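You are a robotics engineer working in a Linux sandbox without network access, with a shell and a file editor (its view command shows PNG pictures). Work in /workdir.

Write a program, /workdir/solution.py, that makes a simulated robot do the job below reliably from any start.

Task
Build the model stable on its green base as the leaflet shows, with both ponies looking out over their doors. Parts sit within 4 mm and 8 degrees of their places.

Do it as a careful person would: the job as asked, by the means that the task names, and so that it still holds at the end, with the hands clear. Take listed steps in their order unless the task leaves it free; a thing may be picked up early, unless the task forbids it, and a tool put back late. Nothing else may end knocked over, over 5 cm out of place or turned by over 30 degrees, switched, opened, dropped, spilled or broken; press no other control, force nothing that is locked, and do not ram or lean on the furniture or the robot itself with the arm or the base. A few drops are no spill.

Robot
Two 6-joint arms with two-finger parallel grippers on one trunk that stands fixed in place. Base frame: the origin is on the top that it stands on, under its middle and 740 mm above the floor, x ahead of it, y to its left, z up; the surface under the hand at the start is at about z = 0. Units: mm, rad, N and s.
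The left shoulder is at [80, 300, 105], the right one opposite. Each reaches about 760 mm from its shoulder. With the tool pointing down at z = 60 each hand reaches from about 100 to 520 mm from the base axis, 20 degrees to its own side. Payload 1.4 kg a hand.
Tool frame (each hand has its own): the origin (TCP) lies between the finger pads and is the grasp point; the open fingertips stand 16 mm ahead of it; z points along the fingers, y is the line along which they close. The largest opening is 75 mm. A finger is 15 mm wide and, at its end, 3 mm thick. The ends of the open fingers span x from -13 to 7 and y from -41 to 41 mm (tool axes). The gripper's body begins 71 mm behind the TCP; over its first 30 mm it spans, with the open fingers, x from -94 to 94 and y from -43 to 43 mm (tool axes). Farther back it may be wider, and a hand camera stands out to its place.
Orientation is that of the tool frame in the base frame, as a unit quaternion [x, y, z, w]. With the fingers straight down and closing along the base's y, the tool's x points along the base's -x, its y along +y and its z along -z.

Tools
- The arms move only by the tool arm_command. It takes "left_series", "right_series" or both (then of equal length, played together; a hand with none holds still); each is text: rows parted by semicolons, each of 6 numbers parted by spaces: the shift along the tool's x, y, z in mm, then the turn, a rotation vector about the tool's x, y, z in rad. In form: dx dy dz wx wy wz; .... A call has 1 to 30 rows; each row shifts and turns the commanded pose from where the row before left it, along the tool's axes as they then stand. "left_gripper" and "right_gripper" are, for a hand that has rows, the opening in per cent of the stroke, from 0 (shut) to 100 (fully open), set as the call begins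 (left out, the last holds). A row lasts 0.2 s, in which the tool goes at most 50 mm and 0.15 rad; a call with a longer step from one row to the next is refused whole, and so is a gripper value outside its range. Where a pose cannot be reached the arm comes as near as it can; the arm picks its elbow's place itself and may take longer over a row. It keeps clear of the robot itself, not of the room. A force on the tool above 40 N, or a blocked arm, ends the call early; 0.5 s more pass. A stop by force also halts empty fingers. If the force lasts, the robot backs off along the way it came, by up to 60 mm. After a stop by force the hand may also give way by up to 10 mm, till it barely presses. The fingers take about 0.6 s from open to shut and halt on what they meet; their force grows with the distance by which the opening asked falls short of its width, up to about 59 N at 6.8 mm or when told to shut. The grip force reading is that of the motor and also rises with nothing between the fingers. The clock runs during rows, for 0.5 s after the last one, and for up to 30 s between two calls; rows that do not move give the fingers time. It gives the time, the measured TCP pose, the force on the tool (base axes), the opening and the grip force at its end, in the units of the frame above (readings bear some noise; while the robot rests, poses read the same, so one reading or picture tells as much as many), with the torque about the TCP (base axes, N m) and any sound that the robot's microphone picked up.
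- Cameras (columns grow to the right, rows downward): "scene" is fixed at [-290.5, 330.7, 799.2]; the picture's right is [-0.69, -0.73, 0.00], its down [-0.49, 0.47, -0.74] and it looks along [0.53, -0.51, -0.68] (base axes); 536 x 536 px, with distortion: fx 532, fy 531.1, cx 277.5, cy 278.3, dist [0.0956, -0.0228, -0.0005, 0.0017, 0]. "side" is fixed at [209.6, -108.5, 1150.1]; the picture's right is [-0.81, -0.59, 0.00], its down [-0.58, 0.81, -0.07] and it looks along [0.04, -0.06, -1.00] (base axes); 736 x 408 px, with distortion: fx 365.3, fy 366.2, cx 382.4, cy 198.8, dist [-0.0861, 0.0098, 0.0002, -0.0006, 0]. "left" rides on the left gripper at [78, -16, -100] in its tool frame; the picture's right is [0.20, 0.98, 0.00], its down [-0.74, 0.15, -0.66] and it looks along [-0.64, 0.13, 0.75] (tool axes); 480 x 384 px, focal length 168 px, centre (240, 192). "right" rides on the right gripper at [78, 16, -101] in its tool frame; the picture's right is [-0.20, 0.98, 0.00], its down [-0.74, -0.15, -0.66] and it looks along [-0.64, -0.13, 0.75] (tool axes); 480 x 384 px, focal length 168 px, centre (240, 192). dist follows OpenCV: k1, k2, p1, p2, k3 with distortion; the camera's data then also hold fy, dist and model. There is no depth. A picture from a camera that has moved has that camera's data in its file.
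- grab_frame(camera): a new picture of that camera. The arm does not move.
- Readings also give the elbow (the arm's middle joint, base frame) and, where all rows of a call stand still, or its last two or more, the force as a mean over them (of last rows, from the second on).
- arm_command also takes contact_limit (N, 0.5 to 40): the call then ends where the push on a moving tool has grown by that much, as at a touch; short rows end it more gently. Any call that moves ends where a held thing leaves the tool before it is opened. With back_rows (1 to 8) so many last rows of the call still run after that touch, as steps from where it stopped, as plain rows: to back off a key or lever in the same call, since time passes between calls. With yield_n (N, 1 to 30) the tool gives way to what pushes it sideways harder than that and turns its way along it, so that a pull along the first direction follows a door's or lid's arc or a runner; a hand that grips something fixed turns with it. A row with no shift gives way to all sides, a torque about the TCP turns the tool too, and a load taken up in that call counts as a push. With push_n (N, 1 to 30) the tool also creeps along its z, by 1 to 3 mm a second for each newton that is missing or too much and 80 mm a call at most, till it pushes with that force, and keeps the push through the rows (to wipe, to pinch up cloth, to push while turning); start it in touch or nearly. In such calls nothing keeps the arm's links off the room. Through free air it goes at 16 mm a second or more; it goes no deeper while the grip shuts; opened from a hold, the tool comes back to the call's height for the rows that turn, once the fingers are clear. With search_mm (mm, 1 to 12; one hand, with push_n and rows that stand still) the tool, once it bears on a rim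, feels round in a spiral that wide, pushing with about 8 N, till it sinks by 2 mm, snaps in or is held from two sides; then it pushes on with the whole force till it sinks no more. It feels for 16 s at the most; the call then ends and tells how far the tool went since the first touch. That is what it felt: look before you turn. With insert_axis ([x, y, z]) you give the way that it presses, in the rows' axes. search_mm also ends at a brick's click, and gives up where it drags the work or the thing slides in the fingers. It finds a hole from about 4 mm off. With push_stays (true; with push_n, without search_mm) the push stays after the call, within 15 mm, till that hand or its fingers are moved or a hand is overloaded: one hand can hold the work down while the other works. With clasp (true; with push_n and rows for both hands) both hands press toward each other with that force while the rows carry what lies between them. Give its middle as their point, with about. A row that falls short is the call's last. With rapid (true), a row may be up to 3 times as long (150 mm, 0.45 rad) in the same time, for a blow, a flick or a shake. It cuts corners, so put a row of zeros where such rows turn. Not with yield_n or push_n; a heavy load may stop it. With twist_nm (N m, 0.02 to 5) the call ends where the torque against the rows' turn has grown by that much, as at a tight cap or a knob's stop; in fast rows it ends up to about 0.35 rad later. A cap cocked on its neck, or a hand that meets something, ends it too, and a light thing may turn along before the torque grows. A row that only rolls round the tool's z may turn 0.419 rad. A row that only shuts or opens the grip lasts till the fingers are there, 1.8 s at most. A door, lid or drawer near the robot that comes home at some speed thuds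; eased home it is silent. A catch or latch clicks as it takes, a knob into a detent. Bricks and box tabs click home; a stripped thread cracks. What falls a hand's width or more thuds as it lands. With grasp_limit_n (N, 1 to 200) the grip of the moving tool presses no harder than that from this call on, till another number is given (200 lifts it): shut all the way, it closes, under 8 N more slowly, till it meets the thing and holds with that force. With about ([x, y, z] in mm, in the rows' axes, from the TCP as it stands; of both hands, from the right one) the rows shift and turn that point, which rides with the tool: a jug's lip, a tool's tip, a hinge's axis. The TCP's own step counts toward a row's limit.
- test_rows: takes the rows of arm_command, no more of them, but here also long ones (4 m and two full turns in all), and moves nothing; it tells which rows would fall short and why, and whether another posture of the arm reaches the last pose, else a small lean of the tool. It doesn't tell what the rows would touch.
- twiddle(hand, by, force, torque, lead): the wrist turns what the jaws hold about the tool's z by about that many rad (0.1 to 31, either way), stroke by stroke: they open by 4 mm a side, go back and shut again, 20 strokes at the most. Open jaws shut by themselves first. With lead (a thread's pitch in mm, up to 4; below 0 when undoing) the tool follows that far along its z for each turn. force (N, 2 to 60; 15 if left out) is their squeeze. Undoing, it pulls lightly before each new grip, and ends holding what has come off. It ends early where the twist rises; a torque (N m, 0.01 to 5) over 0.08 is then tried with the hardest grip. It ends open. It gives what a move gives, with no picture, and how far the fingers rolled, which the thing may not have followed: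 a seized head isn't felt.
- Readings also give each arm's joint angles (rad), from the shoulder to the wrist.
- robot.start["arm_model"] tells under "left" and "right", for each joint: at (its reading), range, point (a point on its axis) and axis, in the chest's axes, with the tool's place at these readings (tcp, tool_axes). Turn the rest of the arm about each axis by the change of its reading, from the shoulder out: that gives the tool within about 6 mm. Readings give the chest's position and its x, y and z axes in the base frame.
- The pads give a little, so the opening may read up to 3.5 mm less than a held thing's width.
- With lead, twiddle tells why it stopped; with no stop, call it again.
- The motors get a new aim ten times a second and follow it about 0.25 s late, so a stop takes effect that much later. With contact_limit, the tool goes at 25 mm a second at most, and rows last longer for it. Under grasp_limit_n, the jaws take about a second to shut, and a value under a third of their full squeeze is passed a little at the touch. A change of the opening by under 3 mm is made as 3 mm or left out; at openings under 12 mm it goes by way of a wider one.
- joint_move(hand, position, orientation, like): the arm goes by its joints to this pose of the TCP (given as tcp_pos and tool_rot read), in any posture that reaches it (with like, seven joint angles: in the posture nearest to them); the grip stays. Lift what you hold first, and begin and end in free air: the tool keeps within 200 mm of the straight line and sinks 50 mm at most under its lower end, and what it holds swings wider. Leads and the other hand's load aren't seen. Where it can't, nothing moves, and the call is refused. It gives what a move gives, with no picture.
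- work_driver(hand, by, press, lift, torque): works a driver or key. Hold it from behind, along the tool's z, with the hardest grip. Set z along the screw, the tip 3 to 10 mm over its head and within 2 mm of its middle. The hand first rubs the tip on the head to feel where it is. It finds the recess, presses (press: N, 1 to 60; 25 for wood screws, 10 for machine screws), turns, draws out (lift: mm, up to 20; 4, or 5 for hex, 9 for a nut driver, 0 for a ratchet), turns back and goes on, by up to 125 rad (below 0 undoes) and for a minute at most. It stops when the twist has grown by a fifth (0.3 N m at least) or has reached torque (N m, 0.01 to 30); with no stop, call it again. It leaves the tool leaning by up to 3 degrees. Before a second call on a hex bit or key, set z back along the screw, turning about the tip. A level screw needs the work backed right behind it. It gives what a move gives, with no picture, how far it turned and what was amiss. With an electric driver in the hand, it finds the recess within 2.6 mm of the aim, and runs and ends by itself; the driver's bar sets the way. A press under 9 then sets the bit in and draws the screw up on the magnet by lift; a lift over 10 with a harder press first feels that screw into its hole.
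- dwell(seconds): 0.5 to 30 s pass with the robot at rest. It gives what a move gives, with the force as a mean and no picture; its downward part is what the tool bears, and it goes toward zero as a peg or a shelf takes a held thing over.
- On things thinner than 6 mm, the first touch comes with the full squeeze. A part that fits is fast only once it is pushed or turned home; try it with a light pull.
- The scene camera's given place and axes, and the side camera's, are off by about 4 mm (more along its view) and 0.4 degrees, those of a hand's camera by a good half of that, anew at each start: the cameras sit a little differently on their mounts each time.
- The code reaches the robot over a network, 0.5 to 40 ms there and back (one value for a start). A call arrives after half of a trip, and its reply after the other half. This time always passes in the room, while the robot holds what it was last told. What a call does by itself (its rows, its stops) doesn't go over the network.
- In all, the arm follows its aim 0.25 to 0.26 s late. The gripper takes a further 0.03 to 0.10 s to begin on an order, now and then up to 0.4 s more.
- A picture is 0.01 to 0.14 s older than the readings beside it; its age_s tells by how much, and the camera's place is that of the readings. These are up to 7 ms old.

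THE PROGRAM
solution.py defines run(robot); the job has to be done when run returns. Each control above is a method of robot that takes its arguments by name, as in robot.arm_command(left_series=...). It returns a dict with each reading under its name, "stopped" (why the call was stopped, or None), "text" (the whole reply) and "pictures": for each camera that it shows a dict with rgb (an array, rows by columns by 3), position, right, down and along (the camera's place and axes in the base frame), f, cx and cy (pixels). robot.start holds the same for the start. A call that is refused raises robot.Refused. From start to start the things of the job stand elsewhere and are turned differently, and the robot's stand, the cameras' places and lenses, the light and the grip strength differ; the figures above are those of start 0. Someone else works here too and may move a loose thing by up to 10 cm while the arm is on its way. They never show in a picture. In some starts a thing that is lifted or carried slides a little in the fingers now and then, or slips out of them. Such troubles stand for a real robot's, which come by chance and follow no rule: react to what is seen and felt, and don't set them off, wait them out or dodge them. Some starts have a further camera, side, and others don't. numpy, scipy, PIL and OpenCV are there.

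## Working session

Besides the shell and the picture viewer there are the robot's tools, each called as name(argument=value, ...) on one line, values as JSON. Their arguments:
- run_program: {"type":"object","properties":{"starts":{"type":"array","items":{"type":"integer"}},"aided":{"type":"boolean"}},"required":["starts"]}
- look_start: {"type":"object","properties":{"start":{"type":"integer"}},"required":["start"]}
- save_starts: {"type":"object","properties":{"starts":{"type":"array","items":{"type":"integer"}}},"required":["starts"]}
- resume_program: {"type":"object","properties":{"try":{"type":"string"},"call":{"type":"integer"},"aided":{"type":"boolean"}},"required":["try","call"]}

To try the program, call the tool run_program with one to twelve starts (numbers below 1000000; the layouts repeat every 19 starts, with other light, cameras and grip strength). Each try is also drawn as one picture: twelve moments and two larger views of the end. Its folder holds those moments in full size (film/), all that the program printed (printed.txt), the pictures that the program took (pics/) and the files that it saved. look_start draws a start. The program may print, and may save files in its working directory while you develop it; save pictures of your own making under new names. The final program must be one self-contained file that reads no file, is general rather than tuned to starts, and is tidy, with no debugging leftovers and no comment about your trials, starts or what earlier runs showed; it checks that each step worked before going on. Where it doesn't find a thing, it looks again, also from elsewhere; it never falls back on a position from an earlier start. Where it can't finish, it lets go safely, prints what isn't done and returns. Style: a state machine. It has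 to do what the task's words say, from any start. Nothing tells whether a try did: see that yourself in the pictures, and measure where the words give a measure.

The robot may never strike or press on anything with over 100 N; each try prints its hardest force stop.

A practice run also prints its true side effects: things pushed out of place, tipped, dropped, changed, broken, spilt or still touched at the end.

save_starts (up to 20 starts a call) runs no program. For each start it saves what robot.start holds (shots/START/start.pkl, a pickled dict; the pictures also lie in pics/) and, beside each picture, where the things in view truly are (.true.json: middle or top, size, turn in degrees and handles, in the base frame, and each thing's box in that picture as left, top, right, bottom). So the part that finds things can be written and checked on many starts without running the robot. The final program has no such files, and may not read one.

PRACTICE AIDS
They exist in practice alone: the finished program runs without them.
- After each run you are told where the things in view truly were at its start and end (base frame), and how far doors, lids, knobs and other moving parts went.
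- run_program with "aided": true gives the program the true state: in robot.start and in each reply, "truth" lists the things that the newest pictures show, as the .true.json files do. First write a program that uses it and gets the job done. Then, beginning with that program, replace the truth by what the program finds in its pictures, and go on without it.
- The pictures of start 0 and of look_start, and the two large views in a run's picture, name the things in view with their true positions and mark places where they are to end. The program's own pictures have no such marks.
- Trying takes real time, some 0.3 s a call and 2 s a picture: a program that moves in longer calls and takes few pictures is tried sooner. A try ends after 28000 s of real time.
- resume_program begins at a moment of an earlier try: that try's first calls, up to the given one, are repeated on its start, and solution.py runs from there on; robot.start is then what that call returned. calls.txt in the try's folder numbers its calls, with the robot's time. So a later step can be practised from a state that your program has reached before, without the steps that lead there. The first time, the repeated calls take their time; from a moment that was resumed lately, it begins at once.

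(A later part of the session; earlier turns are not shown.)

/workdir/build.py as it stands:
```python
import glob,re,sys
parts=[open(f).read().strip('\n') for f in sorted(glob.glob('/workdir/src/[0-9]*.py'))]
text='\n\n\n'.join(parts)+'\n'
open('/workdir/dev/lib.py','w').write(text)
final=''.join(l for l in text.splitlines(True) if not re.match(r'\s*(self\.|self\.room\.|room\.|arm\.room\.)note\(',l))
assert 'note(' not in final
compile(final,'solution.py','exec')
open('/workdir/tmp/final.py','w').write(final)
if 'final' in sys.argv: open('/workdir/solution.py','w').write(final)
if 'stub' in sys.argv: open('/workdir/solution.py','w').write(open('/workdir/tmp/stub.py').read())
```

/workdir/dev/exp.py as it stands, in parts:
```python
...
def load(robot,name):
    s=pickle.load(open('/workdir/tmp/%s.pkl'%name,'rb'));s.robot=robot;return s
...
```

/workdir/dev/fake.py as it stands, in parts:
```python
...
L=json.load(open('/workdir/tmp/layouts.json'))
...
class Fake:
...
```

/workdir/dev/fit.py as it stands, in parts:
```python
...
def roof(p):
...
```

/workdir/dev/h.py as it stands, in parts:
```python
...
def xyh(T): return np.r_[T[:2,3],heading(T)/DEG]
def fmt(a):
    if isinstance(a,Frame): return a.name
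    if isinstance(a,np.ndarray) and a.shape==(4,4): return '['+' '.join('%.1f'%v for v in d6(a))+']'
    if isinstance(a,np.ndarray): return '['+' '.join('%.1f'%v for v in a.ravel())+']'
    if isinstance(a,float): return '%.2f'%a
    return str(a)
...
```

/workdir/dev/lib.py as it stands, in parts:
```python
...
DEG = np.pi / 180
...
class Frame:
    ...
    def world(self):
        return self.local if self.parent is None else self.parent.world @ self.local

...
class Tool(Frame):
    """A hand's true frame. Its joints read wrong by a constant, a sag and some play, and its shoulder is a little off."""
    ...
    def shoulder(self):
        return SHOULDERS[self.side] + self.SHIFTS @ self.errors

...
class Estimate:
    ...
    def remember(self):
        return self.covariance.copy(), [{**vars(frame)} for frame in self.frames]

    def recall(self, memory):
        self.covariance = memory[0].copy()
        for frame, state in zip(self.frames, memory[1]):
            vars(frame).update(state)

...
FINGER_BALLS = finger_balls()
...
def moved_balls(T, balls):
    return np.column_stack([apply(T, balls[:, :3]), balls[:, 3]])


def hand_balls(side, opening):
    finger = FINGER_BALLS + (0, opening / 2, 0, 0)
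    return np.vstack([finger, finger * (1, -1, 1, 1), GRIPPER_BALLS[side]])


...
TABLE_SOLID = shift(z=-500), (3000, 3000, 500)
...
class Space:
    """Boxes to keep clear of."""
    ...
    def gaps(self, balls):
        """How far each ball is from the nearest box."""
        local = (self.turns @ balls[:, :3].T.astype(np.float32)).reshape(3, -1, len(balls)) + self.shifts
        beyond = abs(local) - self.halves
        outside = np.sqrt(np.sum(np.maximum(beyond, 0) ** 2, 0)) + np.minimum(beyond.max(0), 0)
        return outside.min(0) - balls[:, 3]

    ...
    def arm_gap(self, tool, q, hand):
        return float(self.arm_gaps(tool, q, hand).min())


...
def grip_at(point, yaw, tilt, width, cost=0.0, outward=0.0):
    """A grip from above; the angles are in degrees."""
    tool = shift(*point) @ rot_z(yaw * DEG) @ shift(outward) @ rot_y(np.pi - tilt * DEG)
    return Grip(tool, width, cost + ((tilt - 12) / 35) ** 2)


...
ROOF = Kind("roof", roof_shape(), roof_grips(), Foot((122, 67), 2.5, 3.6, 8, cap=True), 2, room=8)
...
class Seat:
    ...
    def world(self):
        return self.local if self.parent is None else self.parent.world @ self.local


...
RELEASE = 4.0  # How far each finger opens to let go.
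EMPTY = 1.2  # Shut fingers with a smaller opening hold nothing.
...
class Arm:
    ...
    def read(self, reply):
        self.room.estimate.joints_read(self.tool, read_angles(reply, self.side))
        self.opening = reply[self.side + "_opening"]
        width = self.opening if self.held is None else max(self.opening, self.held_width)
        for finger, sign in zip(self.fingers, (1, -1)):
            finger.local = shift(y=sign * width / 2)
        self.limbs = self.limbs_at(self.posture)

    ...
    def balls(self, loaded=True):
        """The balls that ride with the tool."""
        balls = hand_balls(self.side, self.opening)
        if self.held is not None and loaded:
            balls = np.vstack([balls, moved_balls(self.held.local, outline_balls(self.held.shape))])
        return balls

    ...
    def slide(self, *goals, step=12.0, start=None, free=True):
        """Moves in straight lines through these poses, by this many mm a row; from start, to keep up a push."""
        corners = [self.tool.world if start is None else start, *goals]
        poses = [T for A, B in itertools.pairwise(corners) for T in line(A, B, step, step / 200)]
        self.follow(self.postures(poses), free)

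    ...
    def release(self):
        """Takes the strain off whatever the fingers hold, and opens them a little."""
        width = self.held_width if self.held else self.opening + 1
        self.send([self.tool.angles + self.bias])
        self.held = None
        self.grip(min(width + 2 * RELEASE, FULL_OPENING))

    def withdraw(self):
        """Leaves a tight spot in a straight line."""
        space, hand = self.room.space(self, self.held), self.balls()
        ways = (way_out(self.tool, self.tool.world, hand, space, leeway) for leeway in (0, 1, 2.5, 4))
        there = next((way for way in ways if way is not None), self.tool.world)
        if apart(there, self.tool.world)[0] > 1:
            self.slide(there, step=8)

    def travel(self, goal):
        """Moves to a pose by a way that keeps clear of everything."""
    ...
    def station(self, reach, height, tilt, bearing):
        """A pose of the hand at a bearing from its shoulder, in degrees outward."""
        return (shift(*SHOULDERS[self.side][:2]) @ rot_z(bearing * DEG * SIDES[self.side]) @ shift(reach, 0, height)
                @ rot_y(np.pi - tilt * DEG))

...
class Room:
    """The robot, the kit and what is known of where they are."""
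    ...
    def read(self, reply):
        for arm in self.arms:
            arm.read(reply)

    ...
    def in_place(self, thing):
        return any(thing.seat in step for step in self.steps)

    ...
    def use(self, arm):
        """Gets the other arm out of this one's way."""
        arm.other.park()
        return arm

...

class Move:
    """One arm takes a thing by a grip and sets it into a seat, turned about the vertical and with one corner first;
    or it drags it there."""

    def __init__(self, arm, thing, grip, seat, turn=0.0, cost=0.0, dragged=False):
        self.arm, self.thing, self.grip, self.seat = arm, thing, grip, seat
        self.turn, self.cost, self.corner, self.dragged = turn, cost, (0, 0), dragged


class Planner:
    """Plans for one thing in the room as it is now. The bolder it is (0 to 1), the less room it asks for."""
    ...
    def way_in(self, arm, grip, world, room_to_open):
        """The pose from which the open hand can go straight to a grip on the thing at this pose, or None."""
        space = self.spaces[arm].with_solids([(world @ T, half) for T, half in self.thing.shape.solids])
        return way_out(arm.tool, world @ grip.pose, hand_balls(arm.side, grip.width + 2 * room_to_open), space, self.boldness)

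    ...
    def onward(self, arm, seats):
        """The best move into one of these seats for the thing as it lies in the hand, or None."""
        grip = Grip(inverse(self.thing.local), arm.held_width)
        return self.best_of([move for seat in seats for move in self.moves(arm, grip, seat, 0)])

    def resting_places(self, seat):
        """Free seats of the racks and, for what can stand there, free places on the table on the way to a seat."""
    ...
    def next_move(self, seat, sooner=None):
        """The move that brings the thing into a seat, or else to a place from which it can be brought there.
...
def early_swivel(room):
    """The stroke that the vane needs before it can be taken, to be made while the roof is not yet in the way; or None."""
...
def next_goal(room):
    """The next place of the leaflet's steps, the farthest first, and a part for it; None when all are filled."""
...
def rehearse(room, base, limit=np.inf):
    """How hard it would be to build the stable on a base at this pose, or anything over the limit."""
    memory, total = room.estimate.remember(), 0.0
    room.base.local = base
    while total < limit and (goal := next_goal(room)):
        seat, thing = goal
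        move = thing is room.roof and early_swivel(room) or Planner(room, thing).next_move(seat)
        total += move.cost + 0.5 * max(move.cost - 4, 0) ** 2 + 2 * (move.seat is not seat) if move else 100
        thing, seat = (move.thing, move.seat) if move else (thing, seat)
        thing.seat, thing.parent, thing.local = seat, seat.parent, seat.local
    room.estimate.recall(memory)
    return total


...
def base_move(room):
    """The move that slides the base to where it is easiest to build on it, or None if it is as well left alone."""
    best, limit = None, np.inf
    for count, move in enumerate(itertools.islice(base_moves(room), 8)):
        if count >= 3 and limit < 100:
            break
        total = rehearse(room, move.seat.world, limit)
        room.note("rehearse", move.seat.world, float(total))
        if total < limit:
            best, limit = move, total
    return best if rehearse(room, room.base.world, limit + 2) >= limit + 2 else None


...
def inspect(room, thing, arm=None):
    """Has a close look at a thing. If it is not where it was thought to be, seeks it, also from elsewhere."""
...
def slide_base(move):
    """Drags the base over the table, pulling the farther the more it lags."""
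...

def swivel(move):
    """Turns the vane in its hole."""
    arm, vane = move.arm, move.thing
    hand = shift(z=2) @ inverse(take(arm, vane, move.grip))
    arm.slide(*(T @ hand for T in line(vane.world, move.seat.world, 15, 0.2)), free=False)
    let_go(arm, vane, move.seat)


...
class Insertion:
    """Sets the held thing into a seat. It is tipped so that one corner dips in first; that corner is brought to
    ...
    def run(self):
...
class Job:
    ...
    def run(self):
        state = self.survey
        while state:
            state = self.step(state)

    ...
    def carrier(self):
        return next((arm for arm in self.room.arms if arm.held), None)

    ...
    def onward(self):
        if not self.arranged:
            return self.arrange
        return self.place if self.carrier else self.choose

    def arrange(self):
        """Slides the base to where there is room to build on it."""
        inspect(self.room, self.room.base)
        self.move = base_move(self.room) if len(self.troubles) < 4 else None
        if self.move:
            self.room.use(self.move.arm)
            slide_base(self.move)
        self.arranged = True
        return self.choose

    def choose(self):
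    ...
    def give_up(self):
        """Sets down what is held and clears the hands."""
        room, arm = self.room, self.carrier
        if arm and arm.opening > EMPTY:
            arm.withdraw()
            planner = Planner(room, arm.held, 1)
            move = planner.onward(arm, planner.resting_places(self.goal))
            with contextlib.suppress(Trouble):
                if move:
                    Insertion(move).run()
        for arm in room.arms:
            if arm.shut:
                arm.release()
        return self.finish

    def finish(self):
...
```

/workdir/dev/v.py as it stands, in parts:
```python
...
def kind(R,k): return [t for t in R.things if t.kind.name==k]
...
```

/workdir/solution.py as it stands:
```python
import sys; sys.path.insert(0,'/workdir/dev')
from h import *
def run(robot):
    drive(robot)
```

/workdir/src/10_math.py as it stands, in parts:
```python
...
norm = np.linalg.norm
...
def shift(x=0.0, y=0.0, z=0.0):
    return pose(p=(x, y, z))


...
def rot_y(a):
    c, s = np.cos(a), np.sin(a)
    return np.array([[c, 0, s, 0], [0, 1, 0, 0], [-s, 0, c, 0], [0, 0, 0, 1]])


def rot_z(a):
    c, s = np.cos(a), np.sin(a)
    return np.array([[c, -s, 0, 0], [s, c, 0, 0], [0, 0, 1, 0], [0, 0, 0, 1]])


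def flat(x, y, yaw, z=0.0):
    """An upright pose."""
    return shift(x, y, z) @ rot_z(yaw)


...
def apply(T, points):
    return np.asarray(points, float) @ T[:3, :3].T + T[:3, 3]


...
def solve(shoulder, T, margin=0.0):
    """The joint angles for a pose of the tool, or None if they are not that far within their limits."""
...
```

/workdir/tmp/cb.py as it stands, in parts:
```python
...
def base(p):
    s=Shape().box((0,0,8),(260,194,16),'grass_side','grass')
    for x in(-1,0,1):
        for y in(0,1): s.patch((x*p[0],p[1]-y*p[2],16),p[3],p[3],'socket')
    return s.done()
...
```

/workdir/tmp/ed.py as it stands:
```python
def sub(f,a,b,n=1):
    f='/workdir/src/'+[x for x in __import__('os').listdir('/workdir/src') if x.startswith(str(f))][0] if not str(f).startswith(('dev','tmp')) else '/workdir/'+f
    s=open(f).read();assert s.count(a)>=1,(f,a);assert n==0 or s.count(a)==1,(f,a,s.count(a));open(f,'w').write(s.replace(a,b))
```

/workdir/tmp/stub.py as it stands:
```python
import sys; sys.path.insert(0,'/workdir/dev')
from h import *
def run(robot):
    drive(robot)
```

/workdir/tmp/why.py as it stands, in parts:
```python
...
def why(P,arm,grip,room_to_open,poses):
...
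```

```bash
cd /workdir && cat tmp/o0.txt tmp/o1.txt | tr ';' '\n' | tail -22 | tr '\n' ';'; grep -n "class Tool" -A45 src/*.py | cut -d- -f3- | head -70
```

```text
 106 ['brown pony[-0.2 -1.5 -179.2]'] 35s; 108 [] 45s; 111 [] 40s; 234 [] 44s; 242 [] 36s; 0 ['grey pony[-0.7 -0.3 170.0]'] 33s; 2 [] 33s; 4 [] 31s; 6 [] 36s; 8 [] 32s; 10 [] 41s; 12 [] 45s; 14 [] 36s; 17 [] 43s; 100 [] 40s; 102 ['leaflet[-1.4 28.4 -0.0]'] 45s; 105 [] 45s; 107 [] 41s; 109 [] 37s; 232 [] 44s; 235 [] 40s; src/30_vision.py:215:class Tool(Frame):
    """A hand's true frame. Its joints read wrong by a constant, a sag and some play, and its shoulder is a little off."""
    size = 21
    PLAY = np.array([2.5, 2.0, 2.5, 2.5, 5.0, 3.0]) * 1e-3
    SPREAD = np.r_[3, 3, 3, 0.008, 0.008, 0.008, 0.045, 0.02, 0.045, np.full(6, 0.005), PLAY]
    # The constant errors turn a hand that points down in mid-reach, but hardly shift its fingertips.
    SHIFTS = np.hstack([np.eye(3), -joint_motions((-338, 0, -20), (0, 0.44, 1.29, 1.42, 0, 0))[:3], np.zeros((3, 12))])

    def __init__(self, side):
        super().__init__(side + " hand", None, np.eye(4))
        self.side, self.errors, self.angles = side, np.zeros(self.size), np.zeros(6)

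    @property
    def shoulder(self):
        return SHOULDERS[self.side] + self.SHIFTS @ self.errors

    def gains(self, angles):
        """How the errors add to the joint angles in this posture."""
        motions = joint_motions(self.shoulder, angles)
        weight = apply(forward(self.shoulder, angles), (-40, 0, -110))
        levers = -(motions[2] + motions[3] * weight[1] - motions[4] * weight[0]) / [1, 300, 300, 150, 150, 150]
        return np.hstack([np.zeros((6, 3)), np.eye(6), np.diag(levers), np.eye(6)])

    def true_angles(self, angles):
        return angles + self.gains(angles) @ self.errors

    def read_angles(self, true):
        return true - self.gains(true) @ self.errors

    def set_angles(self, angles):
        self.angles = angles
        self.local = forward(self.shoulder, self.true_angles(angles))

    def motions(self):
        motions = joint_motions(self.shoulder, self.true_angles(self.angles)) @ self.gains(self.angles)
        motions[:3] += self.SHIFTS
        return motions

    def root(self, spread):
        return np.diag(spread)

    def correct(self, change):
        self.errors = self.errors + change
        self.set_angles(self.angles)
```

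```bash
cd /workdir && ./r - <<'E'
from ed import sub
sub(90,'''        inspect(self.room, self.room.base)
        self.move = base_move(self.room) if len(self.troubles) < 4 else None
        if self.move:
            self.room.use(self.move.arm)
            slide_base(self.move)
        self.arranged = True
        return self.choose
''','''        room, self.move = self.room, None
        inspect(room, room.base)
        self.moves += 1
        self.move = base_move(room) if self.moves < 5 else None
        if self.move:
            room.use(self.move.arm)
            slide_base(self.move)
        self.arranged = not self.move or rehearse(room, room.base.world, IMPOSSIBLE) < IMPOSSIBLE
        return self.onward()
''')
sub(90,'''        """Sets down what is held and clears the hands."""
        room, arm = self.room, self.carrier
        if arm and arm.opening > EMPTY:
            arm.withdraw()
            planner = Planner(room, arm.held, 1)
            move = planner.onward(arm, planner.resting_places(self.goal))
            with contextlib.suppress(Trouble):
                if move:
                    Insertion(move).run()
        for arm in room.arms:
            if arm.shut:
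                arm.release()
        return self.finish
''','''        """Sets what is held aside, or else down on the table, and opens the fingers."""
        self.setbacks = self.PATIENCE
        for let_down in (self.place, lambda: put_down(self.carrier)):
            with contextlib.suppress(Trouble):
                if self.carrier and self.carrier.opening > EMPTY:
                    self.carrier.withdraw()
                    let_down()
        for arm in self.room.arms:
            if arm.shut:
                arm.release()
        return self.finish
''')
sub(80,'''def swivel(move):''','''def put_down(arm):
    """Lowers what is held onto the freest spot of the table, however it lies in the fingers."""
    def gap(T):
        q = solve(arm.tool.shoulder, T, 0.05)
        return -np.inf if q is None else space.arm_gap(arm.tool, q, hand)

    space, hand, corners = arm.room.space(arm, arm.held, table=False), arm.balls(), arm.held.shape.corners
    spots = [arm.station(reach, 0, tilt, bearing) for reach in (200, 260, 320) for tilt in (10, 25, 40)
             for bearing in range(-40, 61, 10)]
    spot = max((shift(z=-apply(T, apply(arm.held.local, corners))[:, 2].min()) @ T for T in spots), key=gap)
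    arm.travel(shift(z=30) @ spot)
    arm.slide(spot, step=5, free=False)


def swivel(move):''')
sub(70,'''class Move:''','''IMPOSSIBLE = 100.0  # The cost of a step for which there is no move.


class Move:''')
sub(70,'if move else 100','if move else IMPOSSIBLE')
sub(70,'limit < 100','limit < IMPOSSIBLE')
E
python build.py
cat > tmp/robust.py <<'E'
import sys
from h import *
from fake import Fake,L
Room.note=lambda *a:0
def room_of(n,seed):
    R=Room(Fake(n));R.estimate.random=np.random.default_rng(seed);rng=R.estimate.random
    for t in R.loose: t.local=flat(*np.array(L[str(n)][t.name])*[1,1,DEG]);R.lost.discard(t);R.unseen.discard(t)
    for a in R.arms: a.tool.errors=rng.normal(size=21)*Tool.SPREAD
    return R
def bold(room):
    memory,out,worst=room.estimate.remember(),[],0
    for _ in range(40):
        goal=next_goal(room)
        if not goal: break
        seat,thing=goal;move=thing is room.roof and early_swivel(room);b=0
        if not move:
            for b in (0,.35,.7):
                move=Planner(room,thing,b).next_move(seat)
                if move: break
        if not move: out.append(thing.name+'!!')
        elif b: out.append('%s:%.2f'%(thing.name,b))
        thing,seat=(move.thing,move.seat) if move else (thing,seat)
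        thing.seat,thing.parent,thing.local=seat,seat.parent,seat.local
    room.estimate.recall(memory);return out
for n in map(int,sys.argv[1].split(',')):
  for seed in range(int(sys.argv[2]),int(sys.argv[3])):
    t0=time.time();R=room_of(n,seed);rng=R.estimate.random
    mv=base_move(R);B=mv.seat.world if mv else R.base.world;res=[]
    total=rehearse(R,B)
    for k in range(3):
        R.base.local=B@flat(*rng.normal(size=3)*(5,5,2*DEG))
        for a in R.arms: a.tool.errors=a.tool.errors+rng.normal(size=21)*Tool.SPREAD*.2
        res.append(bold(R))
    print(n,seed,fmt(B),'%.0f'%total,res,'%.0fs'%(time.time()-t0),flush=True)
E
(./r tmp/robust.py 4,0,3,7,9,1,2,5,6 0 2 > tmp/o0.txt 2>&1 & ./r tmp/robust.py 8,10,11,12,13,14,16,17,18 0 2 > tmp/o1.txt 2>&1; wait); cat tmp/o0.txt tmp/o1.txt
```

```text
Still running in the background as job /tmp/bash_jobs.1000/0493d093ef80 (pid 4510).
```

```bash
cd /workdir; cat tmp/o0.txt tmp/o1.txt
```

```text
4 0 [359.0 -356.4 0.0 0.0 0.0 39.3] 54 [[], [], []] 38s
4 1 [369.0 -356.9 0.0 0.0 0.0 37.6] 55 [[], [], []] 37s
0 0 [289.9 -227.4 0.0 0.0 0.0 -21.5] 160 [[], [], []] 123s
0 1 [306.1 -228.8 0.0 0.0 0.0 -26.3] 63 [[], [], []] 42s
3 0 [322.6 -153.8 0.0 0.0 0.0 162.0] 98 [['divider:0.35', 'wall:0.35', 'wall:0.35', 'wall:0.35', 'wall:0.35', 'wall:0.35', 'wall:0.35'], [], []] 79s
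3 1 [313.4 -148.7 0.0 0.0 0.0 161.0] 83 [[], [], []] 63s
7 0 [394.5 -354.2 0.0 0.0 0.0 -54.7] 75 [[], [], []] 24s
7 1 [403.7 -299.5 0.0 0.0 0.0 -56.3] 78 [[], ['vane:0.35'], []] 37s
9 0 [303.0 -281.9 0.0 -0.0 -0.0 -136.4] 71 [[], [], []] 52s
9 1 [314.9 -265.5 0.0 -0.0 -0.0 -135.4] 77 [[], [], []] 57s
1 0 [308.5 -265.9 0.0 -0.0 -0.0 -131.9] 69 [[], [], []] 68s
1 1 [315.5 -263.5 0.0 -0.0 -0.0 -134.8] 69 [[], [], []] 72s
2 0 [317.9 212.5 0.0 -0.0 -0.0 -161.3] 61 [[], [], []] 67s
2 1 [284.2 199.6 0.0 -0.0 -0.0 -164.8] 61 [[], [], []] 69s
5 0 [307.9 205.0 0.0 0.0 0.0 -61.4] 52 [[], [], []] 31s
5 1 [275.3 212.5 0.0 0.0 0.0 -60.3] 51 [[], [], []] 34s
6 0 [298.5 -283.9 0.0 -0.0 -0.0 -138.0] 74 [[], [], []] 68s
6 1 [296.0 -270.2 0.0 -0.0 -0.0 -138.6] 68 [[], [], []] 60s
8 0 [296.7 166.6 0.0 0.0 0.0 -71.2] 56 [[], [], []] 66s
8 1 [281.3 178.9 0.0 0.0 0.0 -71.0] 57 [[], [], []] 64s
10 0 [346.2 -268.4 0.0 0.0 0.0 140.8] 64 [[], [], []] 67s
10 1 [345.9 -345.2 0.0 0.0 0.0 121.2] 159 [['roof!!'], ['roof!!'], ['roof!!']] 132s
11 0 [325.8 -349.7 0.0 -0.0 -0.0 -147.3] 71 [[], [], []] 63s
11 1 [308.3 -326.9 0.0 -0.0 -0.0 -149.6] 72 [[], [], []] 58s
12 0 [293.5 -257.1 0.0 0.0 0.0 -23.5] 61 [[], ['roof!!'], []] 46s
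12 1 [296.7 -258.2 0.0 0.0 0.0 -23.8] 67 [['roof:0.70'], [], ['roof!!']] 49s
13 0 [307.2 -300.6 0.0 -0.0 -0.0 -140.2] 72 [[], [], []] 67s
13 1 [325.7 -280.1 0.0 -0.0 -0.0 -137.7] 68 [[], [], []] 47s
14 0 [325.7 193.6 0.0 -0.0 -0.0 -163.0] 56 [[], [], []] 36s
14 1 [322.7 192.9 0.0 -0.0 -0.0 -162.8] 56 [[], [], []] 36s
16 0 [363.0 -305.6 0.0 0.0 0.0 130.4] 66 [[], [], []] 61s
16 1 [370.5 -301.4 0.0 0.0 0.0 127.0] 66 [[], [], []] 64s
17 0 [309.0 167.5 0.0 -0.0 -0.0 -169.3] 64 [[], [], []] 75s
17 1 [309.0 167.5 0.0 -0.0 -0.0 -169.3] 65 [[], [], []] 72s
18 0 [285.1 182.9 0.0 -0.0 -0.0 -171.9] 65 [[], [], []] 76s
18 1 [291.9 184.9 0.0 0.0 0.0 178.8] 69 [[], [], []] 74s
```

```bash
cd /workdir && cat > tmp/a.py <<'E'
import sys
from h import *
from why import why
src=open('/workdir/tmp/robust.py').read();exec(src[:src.index("for n in map")])
def upto(R,name):
    for step in R.steps:
        for seat in step:
            if seat.kind.name==name: return seat
            t=next(t for t in R.things if t.kind is seat.kind and not R.in_place(t));t.seat,t.parent,t.local=seat,seat.parent,seat.local
for n,seed,B in ((10,1,(345.9,-345.2,121.2)),(12,1,(296.7,-258.2,-23.8)),(0,0,(289.9,-227.4,-21.5)),(4,0,(359,-356,39))):
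    R=room_of(n,seed);R.base.local=flat(*np.array(B)*[1,1,DEG]);g=upto(R,'roof');t=R.roof;P=Planner(R,t)
    print(n,'roof',xyh(t.world),'goal',xyh(g.world),[fmt(a.tool.shoulder) for a in R.arms])
    for arm in R.arms:
        if norm(t.world[:2,3]-arm.tool.shoulder[:2])<600:
          print(arm.side,'take',[why(P,arm,gr,t.kind.room,[t.world,shift(z=8)@t.world])+('' if P.way_in(arm,gr,t.world,t.kind.room) is not None else '*') for gr in t.kind.grips])
        if norm(g.world[:2,3]-arm.tool.shoulder[:2])<600:
          print(arm.side,'set',[why(P,arm,gr,RELEASE,[shift(z=z)@g.world for z in (0,g.depth+14)]) for gr in t.kind.grips])
    print([ (m and (m.arm.side,m.seat is g,round(m.cost,1))) for m in (Planner(R,t,b).next_move(g) for b in (0,0,0,.35,.7))])
E
./r tmp/a.py; cat src/40_space.py | sed -n 1,200p | grep -n "def slack" -A6; grep -n "def slack" -A6 src/10_math.py; grep -n "def roof_shape" -A22 src/20_shapes.py
```

```text
10 roof [ 555.9 -637.8  -72. ] goal [ 324.5 -358.2  121.2] ['[55.9 307.2 110.1]', '[54.6 -288.5 103.8]']
right set ['j6 -0.18', 'j6 -0.28', 'j6 -0.38', 'j6 -0.46', 'j4 -0.54', 'j4 -0.67', 'j6 -0.16', 'j6 -0.25', 'j6 -0.35', 'j6 -0.44', 'j4 -0.54', 'j4 -0.67', 'j4 -0.02', 'j4 0.03', 'OK', 'OK', 'OK', 'OK', 'j4 -0.03', 'j4 0.01', 'OK', 'OK', 'OK', 'OK']
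[None, None, None, None, None]
12 roof [ 552.3 -618.6 -165.8] goal [ 306.8 -235.3  -23.8] ['[55.9 307.2 110.1]', '[54.6 -288.5 103.8]']
left set ['far', 'far', 'far', 'far', 'far', 'far', 'far', 'far', 'far', 'far', 'far', 'far', 'far', 'far', 'far', 'far', 'far', 'far', 'far', 'far', 'far', 'far', 'far', 'far']
right take ['far*', 'far*', 'far*', 'far*', 'far*', 'far*', 'far*', 'far*', 'far*', 'far*', 'far*', 'OK', 'far*', 'far*', 'far*', 'far*', 'far*', 'far*', 'far*', 'far*', 'far*', 'far*', 'far*', 'far*']
right set ['j4 -0.01', 'OK', 'OK', 'OK', 'OK', 'OK', 'j4 -0.01', 'j4 -0.00', 'OK', 'OK', 'OK', 'OK', 'j6 -0.34', 'j6 -0.43', 'j6 -0.52', 'j6 -0.59', 'j6 -0.66', 'j6 -0.73', 'j4 -0.02', 'j4 -0.13', 'j4 -0.25', 'j4 -0.35', 'j4 -0.46', 'j4 -0.57']
[('right', True, np.float64(6.2)), ('right', True, np.float64(6.2)), ('right', True, np.float64(6.2)), ('right', True, np.float64(6.2)), ('right', True, np.float64(6.2))]
0 roof [ 367.5 -514.9  -97.1] goal [ 299.1 -204.1  -21.5] ['[75.1 303.8 103.5]', '[52.9 -306.4 107.0]']
left set ['far', 'far', 'far', 'far', 'far', 'far', 'far', 'far', 'far', 'far', 'far', 'far', 'far', 'far', 'far', 'far', 'far', 'far', 'far', 'far', 'far', 'far', 'far', 'far']
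right take ['OK', 'OK', 'OK', 'OK', 'OK', 'OK', 'OK', 'OK', 'OK', 'OK', 'OK', 'OK', 'OK', 'OK', 'j6 -0.04*', 'j6 -0.12*', 'j6 -0.21*', 'j6 -0.31*', 'j6 -0.56*', 'j6 -0.61*', 'j6 -0.66*', 'j6 -0.71*', 'j6 -0.75*', 'j6 -0.80*']
right set ['j4 0.00', 'j4 0.04', 'OK', 'OK', 'OK', 'OK', 'j4 -0.01', 'j4 0.03', 'OK', 'OK', 'OK', 'OK', 'j6 -0.18', 'j6 -0.28', 'j6 -0.38', 'j6 -0.47', 'j6 -0.55', 'j6 -0.63', 'j6 -0.15', 'j6 -0.25', 'j6 -0.35', 'j6 -0.44', 'j6 -0.52', 'j4 -0.63']
[('right', True, np.float64(1.9)), ('right', True, np.float64(1.9)), ('right', True, np.float64(1.9)), ('right', True, np.float64(1.9)), ('right', True, np.float64(1.9))]
4 roof [ 537.7 -611.9   34.1] goal [ 343.3 -336.6   39. ] ['[75.1 303.8 103.5]', '[52.9 -306.4 107.0]']
right take ['far*', 'far*', 'far*', 'far*', 'far*', 'far*', 'far*', 'far*', 'far*', 'far*', 'far*', 'far*', 'far*', 'far*', 'far*', 'far*', 'far*', 'far*', 'far*', 'far*', 'far*', 'far*', 'OK', 'OK']
right set ['j4 -0.02', 'j4 0.03', 'OK', 'OK', 'OK', 'OK', 'j6 -0.18', 'j6 -0.27', 'j6 -0.36', 'j6 -0.44', 'j4 -0.55', 'j4 -0.69', 'j6 -0.18', 'j6 -0.27', 'j6 -0.36', 'j6 -0.44', 'j4 -0.55', 'j4 -0.68', 'j4 -0.02', 'j4 0.02', 'OK', 'OK', 'OK', 'OK']
[('right', True, np.float64(4.3)), ('right', True, np.float64(4.3)), ('right', True, np.float64(4.3)), ('right', True, np.float64(4.3)), ('right', True, np.float64(4.3))]
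165:def slack(q):
166-    """How far the nearest joint is from its limit."""
167-    return min((q - JOINT_LOW).min(), (JOINT_HIGH - q).min())
168-
169-
170-def joint_motions(shoulder, q):
171-    """The tool's twist in the base frame for a turn of each joint (6 x 6)."""
149:def roof_shape():
150-    shape, half, wide, eave, ridge, slab = Shape(), 130.0, 78.0, 10.5, 47.0, 2.6
151-    for sign in (1, -1):
152-        slope, along = np.array([0, -wide * sign, eave - ridge]), (2 * half * sign, 0, 0)
153-        shape.patch((-half * sign, 0, ridge), slope, along, "slate")
154-        shape.patch((-half * sign, -wide * sign, eave), -slab * UP, along, "slate")
155-        shape.patch((half * sign, 0, ridge), slope, -slab * UP, "slate")
156-        shape.patch((half * sign, 0, ridge), -slab * UP, slope * [1, -1, 1], "slate")
157-        shape.polygon([(126.7 * sign, -76 * sign, 8), (126.7 * sign, 76 * sign, 8), (126.7 * sign, 0, 44)], "red")
158-        shape.solid((-half, -86, -10), (half, 0, 0),
159-                    rot_z(np.pi * (sign < 0)) @ shift(z=ridge) @ rot_x(np.arctan2(ridge - eave, wide)))
160-    shape.box((-127, -72, 0), (127, 72, 8), "white")
161-    return shape.box((-CUPOLA_HALF, -CUPOLA_HALF, 38), (CUPOLA_HALF, CUPOLA_HALF, CUPOLA_TOP), "white", "white top",
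162-                     [(0, 0, 7, 7, 14, "groove", "groove")]).done("slate")
163-
164-
165-def trough_shape():
166-    shape = Shape().box((-25, -11, 0), (25, 11, 20), "zinc side", "zinc")
167-    shape.patch((-22.8, -8.8, 20.01), (45.6, 0, 0), (0, 17.6, 0), "water")
168-    return shape.done("water")
169-
170-
171-def wall_shape():
```

```bash
cd /workdir && cat src/40_space.py | sed -n 1,150p; cat > tmp/b.py <<'E'
import json,numpy as np
L=json.load(open('/workdir/tmp/layouts.json'))
for n in L:
    print(n,{k.split()[0]:int(min(np.hypot(v[0]-80,v[1]-s) for s in (300,-300))) for k,v in L[n].items() if k!='leaflet'})
E
./r tmp/b.py
```

```text
# ---------------------------------------------------------------- free space

def beads(a, b, radius, count):
    """Balls (x, y, z, radius) along a line."""
    return np.column_stack([np.linspace(a, b, count), np.full(count, radius)])


def camera_mount(side):
    sign = SIDES[side]
    axes = np.array([(0.203 * sign, 0.979, 0), (-0.738, 0.153 * sign, -0.657), (-0.643, 0.133 * sign, 0.754)]).T
    return pose(Rotation.from_matrix(axes).as_matrix(), (78, -16 * sign, -100.5))


def finger_balls():
    """Balls that fill the finger on the side of +y, with its pad at y = 0."""
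    balls = []
    for z in (14.5, 9, 3, -4, -12, -21, -31, -42, -54):
        front, back, inner, outer = (np.interp(-z, -FINGER[:, 0], FINGER[:, k]) for k in range(1, 5))
        radius = (outer - inner) / 2
        ends = (front + 1 - radius, inner + radius, z), (back + min(radius, 4), inner + radius, z)
        balls.append(beads(*ends, radius, 2 + int((front - back) / (4 * radius + 2))))
    return np.vstack(balls + [beads((-2, 15, -66), (-80, 15, -66), 12, 5)])


def gripper_balls(side):
    """Balls that fill the gripper's body and the camera, in the tool's frame."""
    lens = camera_mount(side)[:3, 3] + (7, 0, -8)
    rails = [beads((x, -36, -86), (x, 36, -86), 15, 5) for x in (-5, -30, -55, -80)]
    return np.vstack(rails + [beads((-44, 0, -115), (-44, 0, -175), 38, 3), beads((-10, 0, -135), lens, 10, 7),
                              [(*lens, 21)]])


FULL_OPENING = 75.0
FINGER_BALLS = finger_balls()
GRIPPER_BALLS = {side: gripper_balls(side) for side in SIDES}
LINK_BALLS = {1: beads((0, 0, 130), (0, 0, UPPER_ARM), 45, 4), 2: beads((-60, 0, 50), FOREARM, 42, 5),
              3: beads((0, 0, WRIST), (-65, 0, WRIST), 40, 3)}


def outline_balls(shape):
    """Points on the edges of a shape's solids."""
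    points = []
    for T, half in shape.solids:
        for k, signs in itertools.product(range(3), itertools.product((-1, 1), repeat=2)):
            ends = np.array([np.insert(signs, k, end) for end in (-1, 1)]) * half
            points.append(beads(*apply(T, ends), 0, 2 + int(half[k] / 7)))
    return np.vstack(points)


def moved_balls(T, balls):
    return np.column_stack([apply(T, balls[:, :3]), balls[:, 3]])


def hand_balls(side, opening):
    finger = FINGER_BALLS + (0, opening / 2, 0, 0)
    return np.vstack([finger, finger * (1, -1, 1, 1), GRIPPER_BALLS[side]])


def own_gap(tool, q, hand):
    """How far the hand is from where the robot keeps it off its own upper arm and shoulder."""
    if q[2] < 1.9:
        return np.inf
    frames = links(np.array([0, 0, SHOULDERS[tool.side][2]]), tool.read_angles(q))
    balls = moved_balls(frames[6], hand)
    along = apply(inverse(frames[1]), balls[:, :3])
    along[:, 2] -= np.clip(along[:, 2], 0, UPPER_ARM)
    foot = np.maximum(abs(balls[:, :3]) - (38, 100, 54), 0)
    return np.min(np.minimum(norm(along, axis=1) - 49, norm(foot, axis=1) - 5) - balls[:, 3])


TABLE_SOLID = shift(z=-500), (3000, 3000, 500)
LIMBS = {link: Shape().box(low, high, "unknown").done() for link, low, high in (
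    (1, (-42, -42, 0), (42, 42, UPPER_ARM + 42)), (2, (-100, -42, 0), (0, 42, FOREARM[2] + 40)),
    (3, (-95, -40, 0), (40, 40, WRIST + 40)), (6, (-100, -50, -190), (18, 50, -64)))}


def trunk_shape():
    """The robot's mast with its foot, and the shoulders on their plates."""
    shape = Shape().box((-46, -46, 0), (46, 46, 75), "unknown").box((-30, -25, 75), (25, 25, 650), "unknown")
    for x, y, z in SHOULDERS.values():
        shape.box((x - 40, y - 40, 0), (x + 40, y + 40, z), "unknown")
        shape.box((x - 40, y - 100, 0), (x + 40, y + 100, 5), "unknown")
    return shape.done()


def boxes(frames, margin=0.0):
    """The boxes that fill these frames' shapes."""
    return [(frame.world @ T, half + margin) for frame in frames for T, half in frame.shape.solids]


class Space:
    """Boxes to keep clear of."""

    def __init__(self, solids):
        self.solids = solids
        backs = np.array([inverse(T) for T, _ in solids], np.float32)
        self.turns = backs[:, :3, :3].transpose(1, 0, 2).reshape(-1, 3)
        self.shifts = backs[:, :3, 3].T[:, :, None]
        self.halves = np.array([half for _, half in solids], np.float32).T[:, :, None]

    def with_solids(self, solids):
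        return Space(self.solids + solids)

    def gaps(self, balls):
        """How far each ball is from the nearest box."""
        local = (self.turns @ balls[:, :3].T.astype(np.float32)).reshape(3, -1, len(balls)) + self.shifts
        beyond = abs(local) - self.halves
        outside = np.sqrt(np.sum(np.maximum(beyond, 0) ** 2, 0)) + np.minimum(beyond.max(0), 0)
        return outside.min(0) - balls[:, 3]

    def gap(self, balls):
        return float(self.gaps(balls).min())

    def arm_gaps(self, tool, q, hand):
        """The gaps of an arm in this posture, beginning with those of the balls that ride with the tool. The wrist
        also has to stay ahead of the first joint's axis."""
        frames = links(tool.shoulder, q)
        balls = [moved_balls(frames[6], hand)] + [moved_balls(frames[k], LINK_BALLS[k]) for k in LINK_BALLS]
        wrist_ahead = apply(inverse(frames[0]), frames[4][:3, 3])[0]
        return np.r_[self.gaps(np.vstack(balls)), 2 * own_gap(tool, q, hand), wrist_ahead - 20]

    def arm_gap(self, tool, q, hand):
        return float(self.arm_gaps(tool, q, hand).min())


def way_out(tool, T, hand, space, leeway=0.0):
    """The nearest pose clear of everything that the hand can go to in a straight line without turning, or None.
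    With some mm of leeway it may pass closer to things."""
    level = np.cross(T[:3, 1], UP)
    ways = np.array([UP, -T[:3, 2], UP + level, UP - level, level, -level])
    ways, least = list(ways / norm(ways, axis=1, keepdims=True)), None
    for length in range(0, 150, 10):
        for way in ways.copy():
            there = pose(p=length * way) @ T
            q = solve(tool.shoulder, there, 0.03 - 0.01 * leeway)
            gap = -np.inf if q is None else space.arm_gap(tool, q, hand) + leeway
            least = min(gap - 0.7, 4) - leeway if least is None else least
            if gap > 14:
                return there
            if not gap > least:
                ways = [other for other in ways if other is not way]
    return None


JOINT_REACH = np.array([500.0, 500.0, 450.0, 340.0, 280.0, 130.0])


def joint_distance(a, b):
    return norm((a - b) * JOINT_REACH, axis=-1)

0 {'base': 194, 'panel': 287, 'roof': 358, 'post': 459, 'trough': 368, 'brown': 302, 'grey': 110}
1 {'base': 201, 'panel': 297, 'roof': 523, 'post': 372, 'trough': 204, 'brown': 232, 'grey': 347}
2 {'base': 257, 'panel': 306, 'roof': 368, 'post': 453, 'trough': 107, 'brown': 199, 'grey': 263}
3 {'base': 314, 'panel': 214, 'roof': 528, 'post': 393, 'trough': 293, 'brown': 270, 'grey': 267}
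4 {'base': 203, 'panel': 307, 'roof': 553, 'post': 415, 'trough': 290, 'brown': 234, 'grey': 380}
5 {'base': 197, 'panel': 318, 'roof': 505, 'post': 453, 'trough': 173, 'brown': 250, 'grey': 402}
6 {'base': 217, 'panel': 293, 'roof': 553, 'post': 392, 'trough': 362, 'brown': 181, 'grey': 366}
7 {'base': 335, 'panel': 282, 'roof': 457, 'post': 352, 'trough': 318, 'brown': 207, 'grey': 144}
8 {'base': 221, 'panel': 239, 'roof': 363, 'post': 358, 'trough': 254, 'brown': 386, 'grey': 196}
9 {'base': 245, 'panel': 297, 'roof': 412, 'post': 417, 'trough': 485, 'brown': 160, 'grey': 289}
10 {'base': 255, 'panel': 294, 'roof': 583, 'post': 431, 'trough': 355, 'brown': 229, 'grey': 450}
11 {'base': 235, 'panel': 280, 'roof': 487, 'post': 451, 'trough': 386, 'brown': 417, 'grey': 250}
12 {'base': 196, 'panel': 313, 'roof': 569, 'post': 438, 'trough': 268, 'brown': 393, 'grey': 314}
13 {'base': 241, 'panel': 332, 'roof': 546, 'post': 415, 'trough': 441, 'brown': 298, 'grey': 166}
14 {'base': 281, 'panel': 326, 'roof': 469, 'post': 406, 'trough': 347, 'brown': 191, 'grey': 291}
16 {'base': 281, 'panel': 317, 'roof': 503, 'post': 408, 'trough': 320, 'brown': 228, 'grey': 96}
17 {'base': 264, 'panel': 240, 'roof': 293, 'post': 425, 'trough': 188, 'brown': 299, 'grey': 214}
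18 {'base': 241, 'panel': 230, 'roof': 322, 'post': 379, 'trough': 404, 'brown': 296, 'grey': 111}
```

```bash
cd /workdir && cat > tmp/a.py <<'E'
from h import *
sp=Space(list(ROOF.shape.solids));tb=Space([TABLE_SOLID]);nf=2*len(FINGER_BALLS)
for yaw,z in ((0,63),(0,65),(90,65)):
  for tilt in (28,36,44,48,52,56,60,64):
    g=grip_at((0,0,z),yaw,tilt,26);b=moved_balls(g.pose,hand_balls('right',26));G=sp.gaps(b)
    reach=[max([r for r in range(400,760,2) if solve(np.array([0,0,105.]),shift(r,0,z+8)@rot_z(a*DEG)@rot_y(np.pi-tilt*DEG),.045) is not None],default=0) for a in (0,20,35,45)]
    print(yaw,z,tilt,'fing %.1f body %.1f table %.1f'%(G[:nf].min(),G[nf:].min(),tb.gap(b)),reach)
E
./r tmp/a.py; ./r - <<'E'
import json,numpy as np
L=json.load(open('/workdir/tmp/layouts.json'))
for n in L:
    v=L[n]['roof'];s=min((300,-300),key=lambda s:abs(v[1]-s));b=np.degrees(np.arctan2(v[1]-s,v[0]-80));print(n,int(np.hypot(v[0]-80,v[1]-s)),int((v[2]-b+90)%180-90),end='; ')
E
```

```text
0 63 28 fing 0.0 body 52.7 table 46.6 [564, 560, 550, 540]
0 63 36 fing 0.0 body 35.2 table 47.2 [602, 594, 580, 566]
0 63 44 fing 0.0 body 18.0 table 48.0 [638, 628, 610, 592]
0 63 48 fing 0.0 body 9.7 table 48.5 [654, 646, 626, 606]
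0 63 52 fing 0.0 body 1.5 table 41.8 [672, 662, 640, 618]
0 63 56 fing 0.0 body -6.5 table 32.2 [688, 676, 654, 632]
0 63 60 fing 0.0 body -13.5 table 22.6 [702, 690, 668, 644]
0 63 64 fing 0.0 body -16.2 table 13.2 [716, 704, 680, 656]
0 65 28 fing 0.0 body 54.6 table 48.6 [564, 560, 550, 540]
0 65 36 fing 0.0 body 37.1 table 49.2 [600, 594, 580, 566]
0 65 44 fing 0.0 body 19.8 table 50.0 [636, 628, 610, 592]
0 65 48 fing 0.0 body 11.5 table 50.5 [654, 644, 624, 606]
0 65 52 fing 0.0 body 3.2 table 43.8 [670, 660, 640, 618]
0 65 56 fing 0.0 body -4.9 table 34.2 [686, 676, 654, 632]
0 65 60 fing 0.0 body -12.5 table 24.6 [702, 690, 668, 644]
0 65 64 fing 0.0 body -16.2 table 15.2 [716, 704, 680, 656]
90 65 28 fing 0.0 body 59.9 table 48.6 [564, 560, 550, 540]
90 65 36 fing 0.0 body 58.6 table 49.2 [600, 594, 580, 566]
90 65 44 fing 0.0 body 57.6 table 50.0 [636, 628, 610, 592]
90 65 48 fing 0.0 body 57.2 table 50.5 [654, 644, 624, 606]
90 65 52 fing 0.0 body 56.8 table 43.8 [670, 660, 640, 618]
90 65 56 fing 0.0 body 53.5 table 34.2 [686, 676, 654, 632]
90 65 60 fing 0.0 body 47.3 table 24.6 [702, 690, 668, 644]
90 65 64 fing 0.0 body 41.4 table 15.2 [716, 704, 680, 656]
0 358 -60; 1 523 -73; 2 368 48; 3 528 -7; 4 553 68; 5 505 45; 6 553 -24; 7 457 49; 8 363 -19; 9 412 -49; 10 583 -36; 11 487 75; 12 569 48; 13 546 -10; 14 469 28; 16 503 -42; 17 293 56; 18 322 -21; 
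```

```bash
cd /workdir && ./r - <<'E'
from ed import sub
sub(45,'''    return [grip_at((0, 0, z), yaw, tilt, 26, z - 63) for yaw, z in ((0, 63), (90, 65), (180, 63), (270, 65))
            for tilt in (0, 10, 20, 28, 36, 44)]''','''    """By the cupola. Along the ridge the hand can be tilted less before its camera meets the roof."""
    return [grip_at((0, 0, z), yaw + turn, tilt, 26, z - 63) for yaw, z, steep in ((0, 63, (49,)), (90, 65, (52, 59)))
            for turn in (0, 180) for tilt in (0, 10, 20, 28, 36, 44, *steep)]''')
E
python build.py; (./r tmp/robust.py 10,4 1 4 > tmp/o0.txt 2>&1 & ./r tmp/robust.py 12,6 1 4 > tmp/o1.txt 2>&1; wait); cat tmp/o0.txt tmp/o1.txt
```

```text
10 1 [345.9 -345.2 0.0 0.0 0.0 121.2] 62 [[], [], []] 77s
10 2 [354.0 -298.6 0.0 0.0 0.0 52.1] 59 [[], [], []] 74s
10 3 [357.7 -302.9 0.0 0.0 0.0 45.3] 57 [[], [], []] 70s
4 1 [369.0 -356.9 0.0 0.0 0.0 37.6] 55 [[], [], []] 39s
4 2 [366.3 -353.1 0.0 0.0 0.0 36.4] 53 [[], [], []] 39s
4 3 [365.4 -352.5 0.0 0.0 0.0 36.5] 52 [[], [], []] 40s
12 1 [296.7 -258.2 0.0 0.0 0.0 -23.8] 62 [[], [], []] 58s
12 2 [297.2 -258.6 0.0 0.0 0.0 -23.6] 57 [[], [], []] 53s
12 3 [300.7 -251.0 0.0 0.0 0.0 -19.6] 60 [[], [], []] 62s
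6 1 [296.0 -270.2 0.0 -0.0 -0.0 -138.6] 68 [[], [], []] 70s
6 2 [300.0 -265.5 0.0 -0.0 -0.0 -136.6] 68 [[], [], []] 70s
6 3 [301.2 -278.6 0.0 -0.0 -0.0 -141.4] 66 [[], [], []] 62s
```

```bash
cd /workdir && cat solution.py; rm -rf tmp/src_036; cp -r src tmp/src_036; df -h /workdir | tail -1; du -sh runs
cat tmp/sum.py
```

```text
import sys; sys.path.insert(0,'/workdir/dev')
from h import *
def run(robot):
    drive(robot)
/dev/vda        252G   11G   72G  13% /
8.5G	runs
import sys,glob,re,collections
for d in sorted(glob.glob('/workdir/runs/%s*'%sys.argv[1])):
    L=open(d+'/log.txt').read().split('\n');cur='';out=[]
    for l in L:
        w=l.split()
        if len(w)<2: continue
        if w[1]=='=====': cur=w[2][:4]+'@'+w[0]
        if w[1] in('RETRY','STICKS','TRACK','UNFITTED','STOP','ASIDE','SEEK','TROUBLE','CRASH') or (w[1]=='SOUND' and 'thud' in l):
            out.append((cur,w[1][:5] if w[1] not in('TROUBLE','CRASH','SOUND') else w[0]+' '+' '.join(w[1:])[:70]))
    s='';last=None
    for (c,e),g in __import__('itertools').groupby(out):
        n=len(list(g));s+=(' | '+c+':' if c!=last else '')+' '+e+('x%d'%n if n>1 else '');last=c
    print(d.split('/')[-1],L[-2].split()[0],s[:int(sys.argv[2]) if len(sys.argv)>2 else 700])
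```

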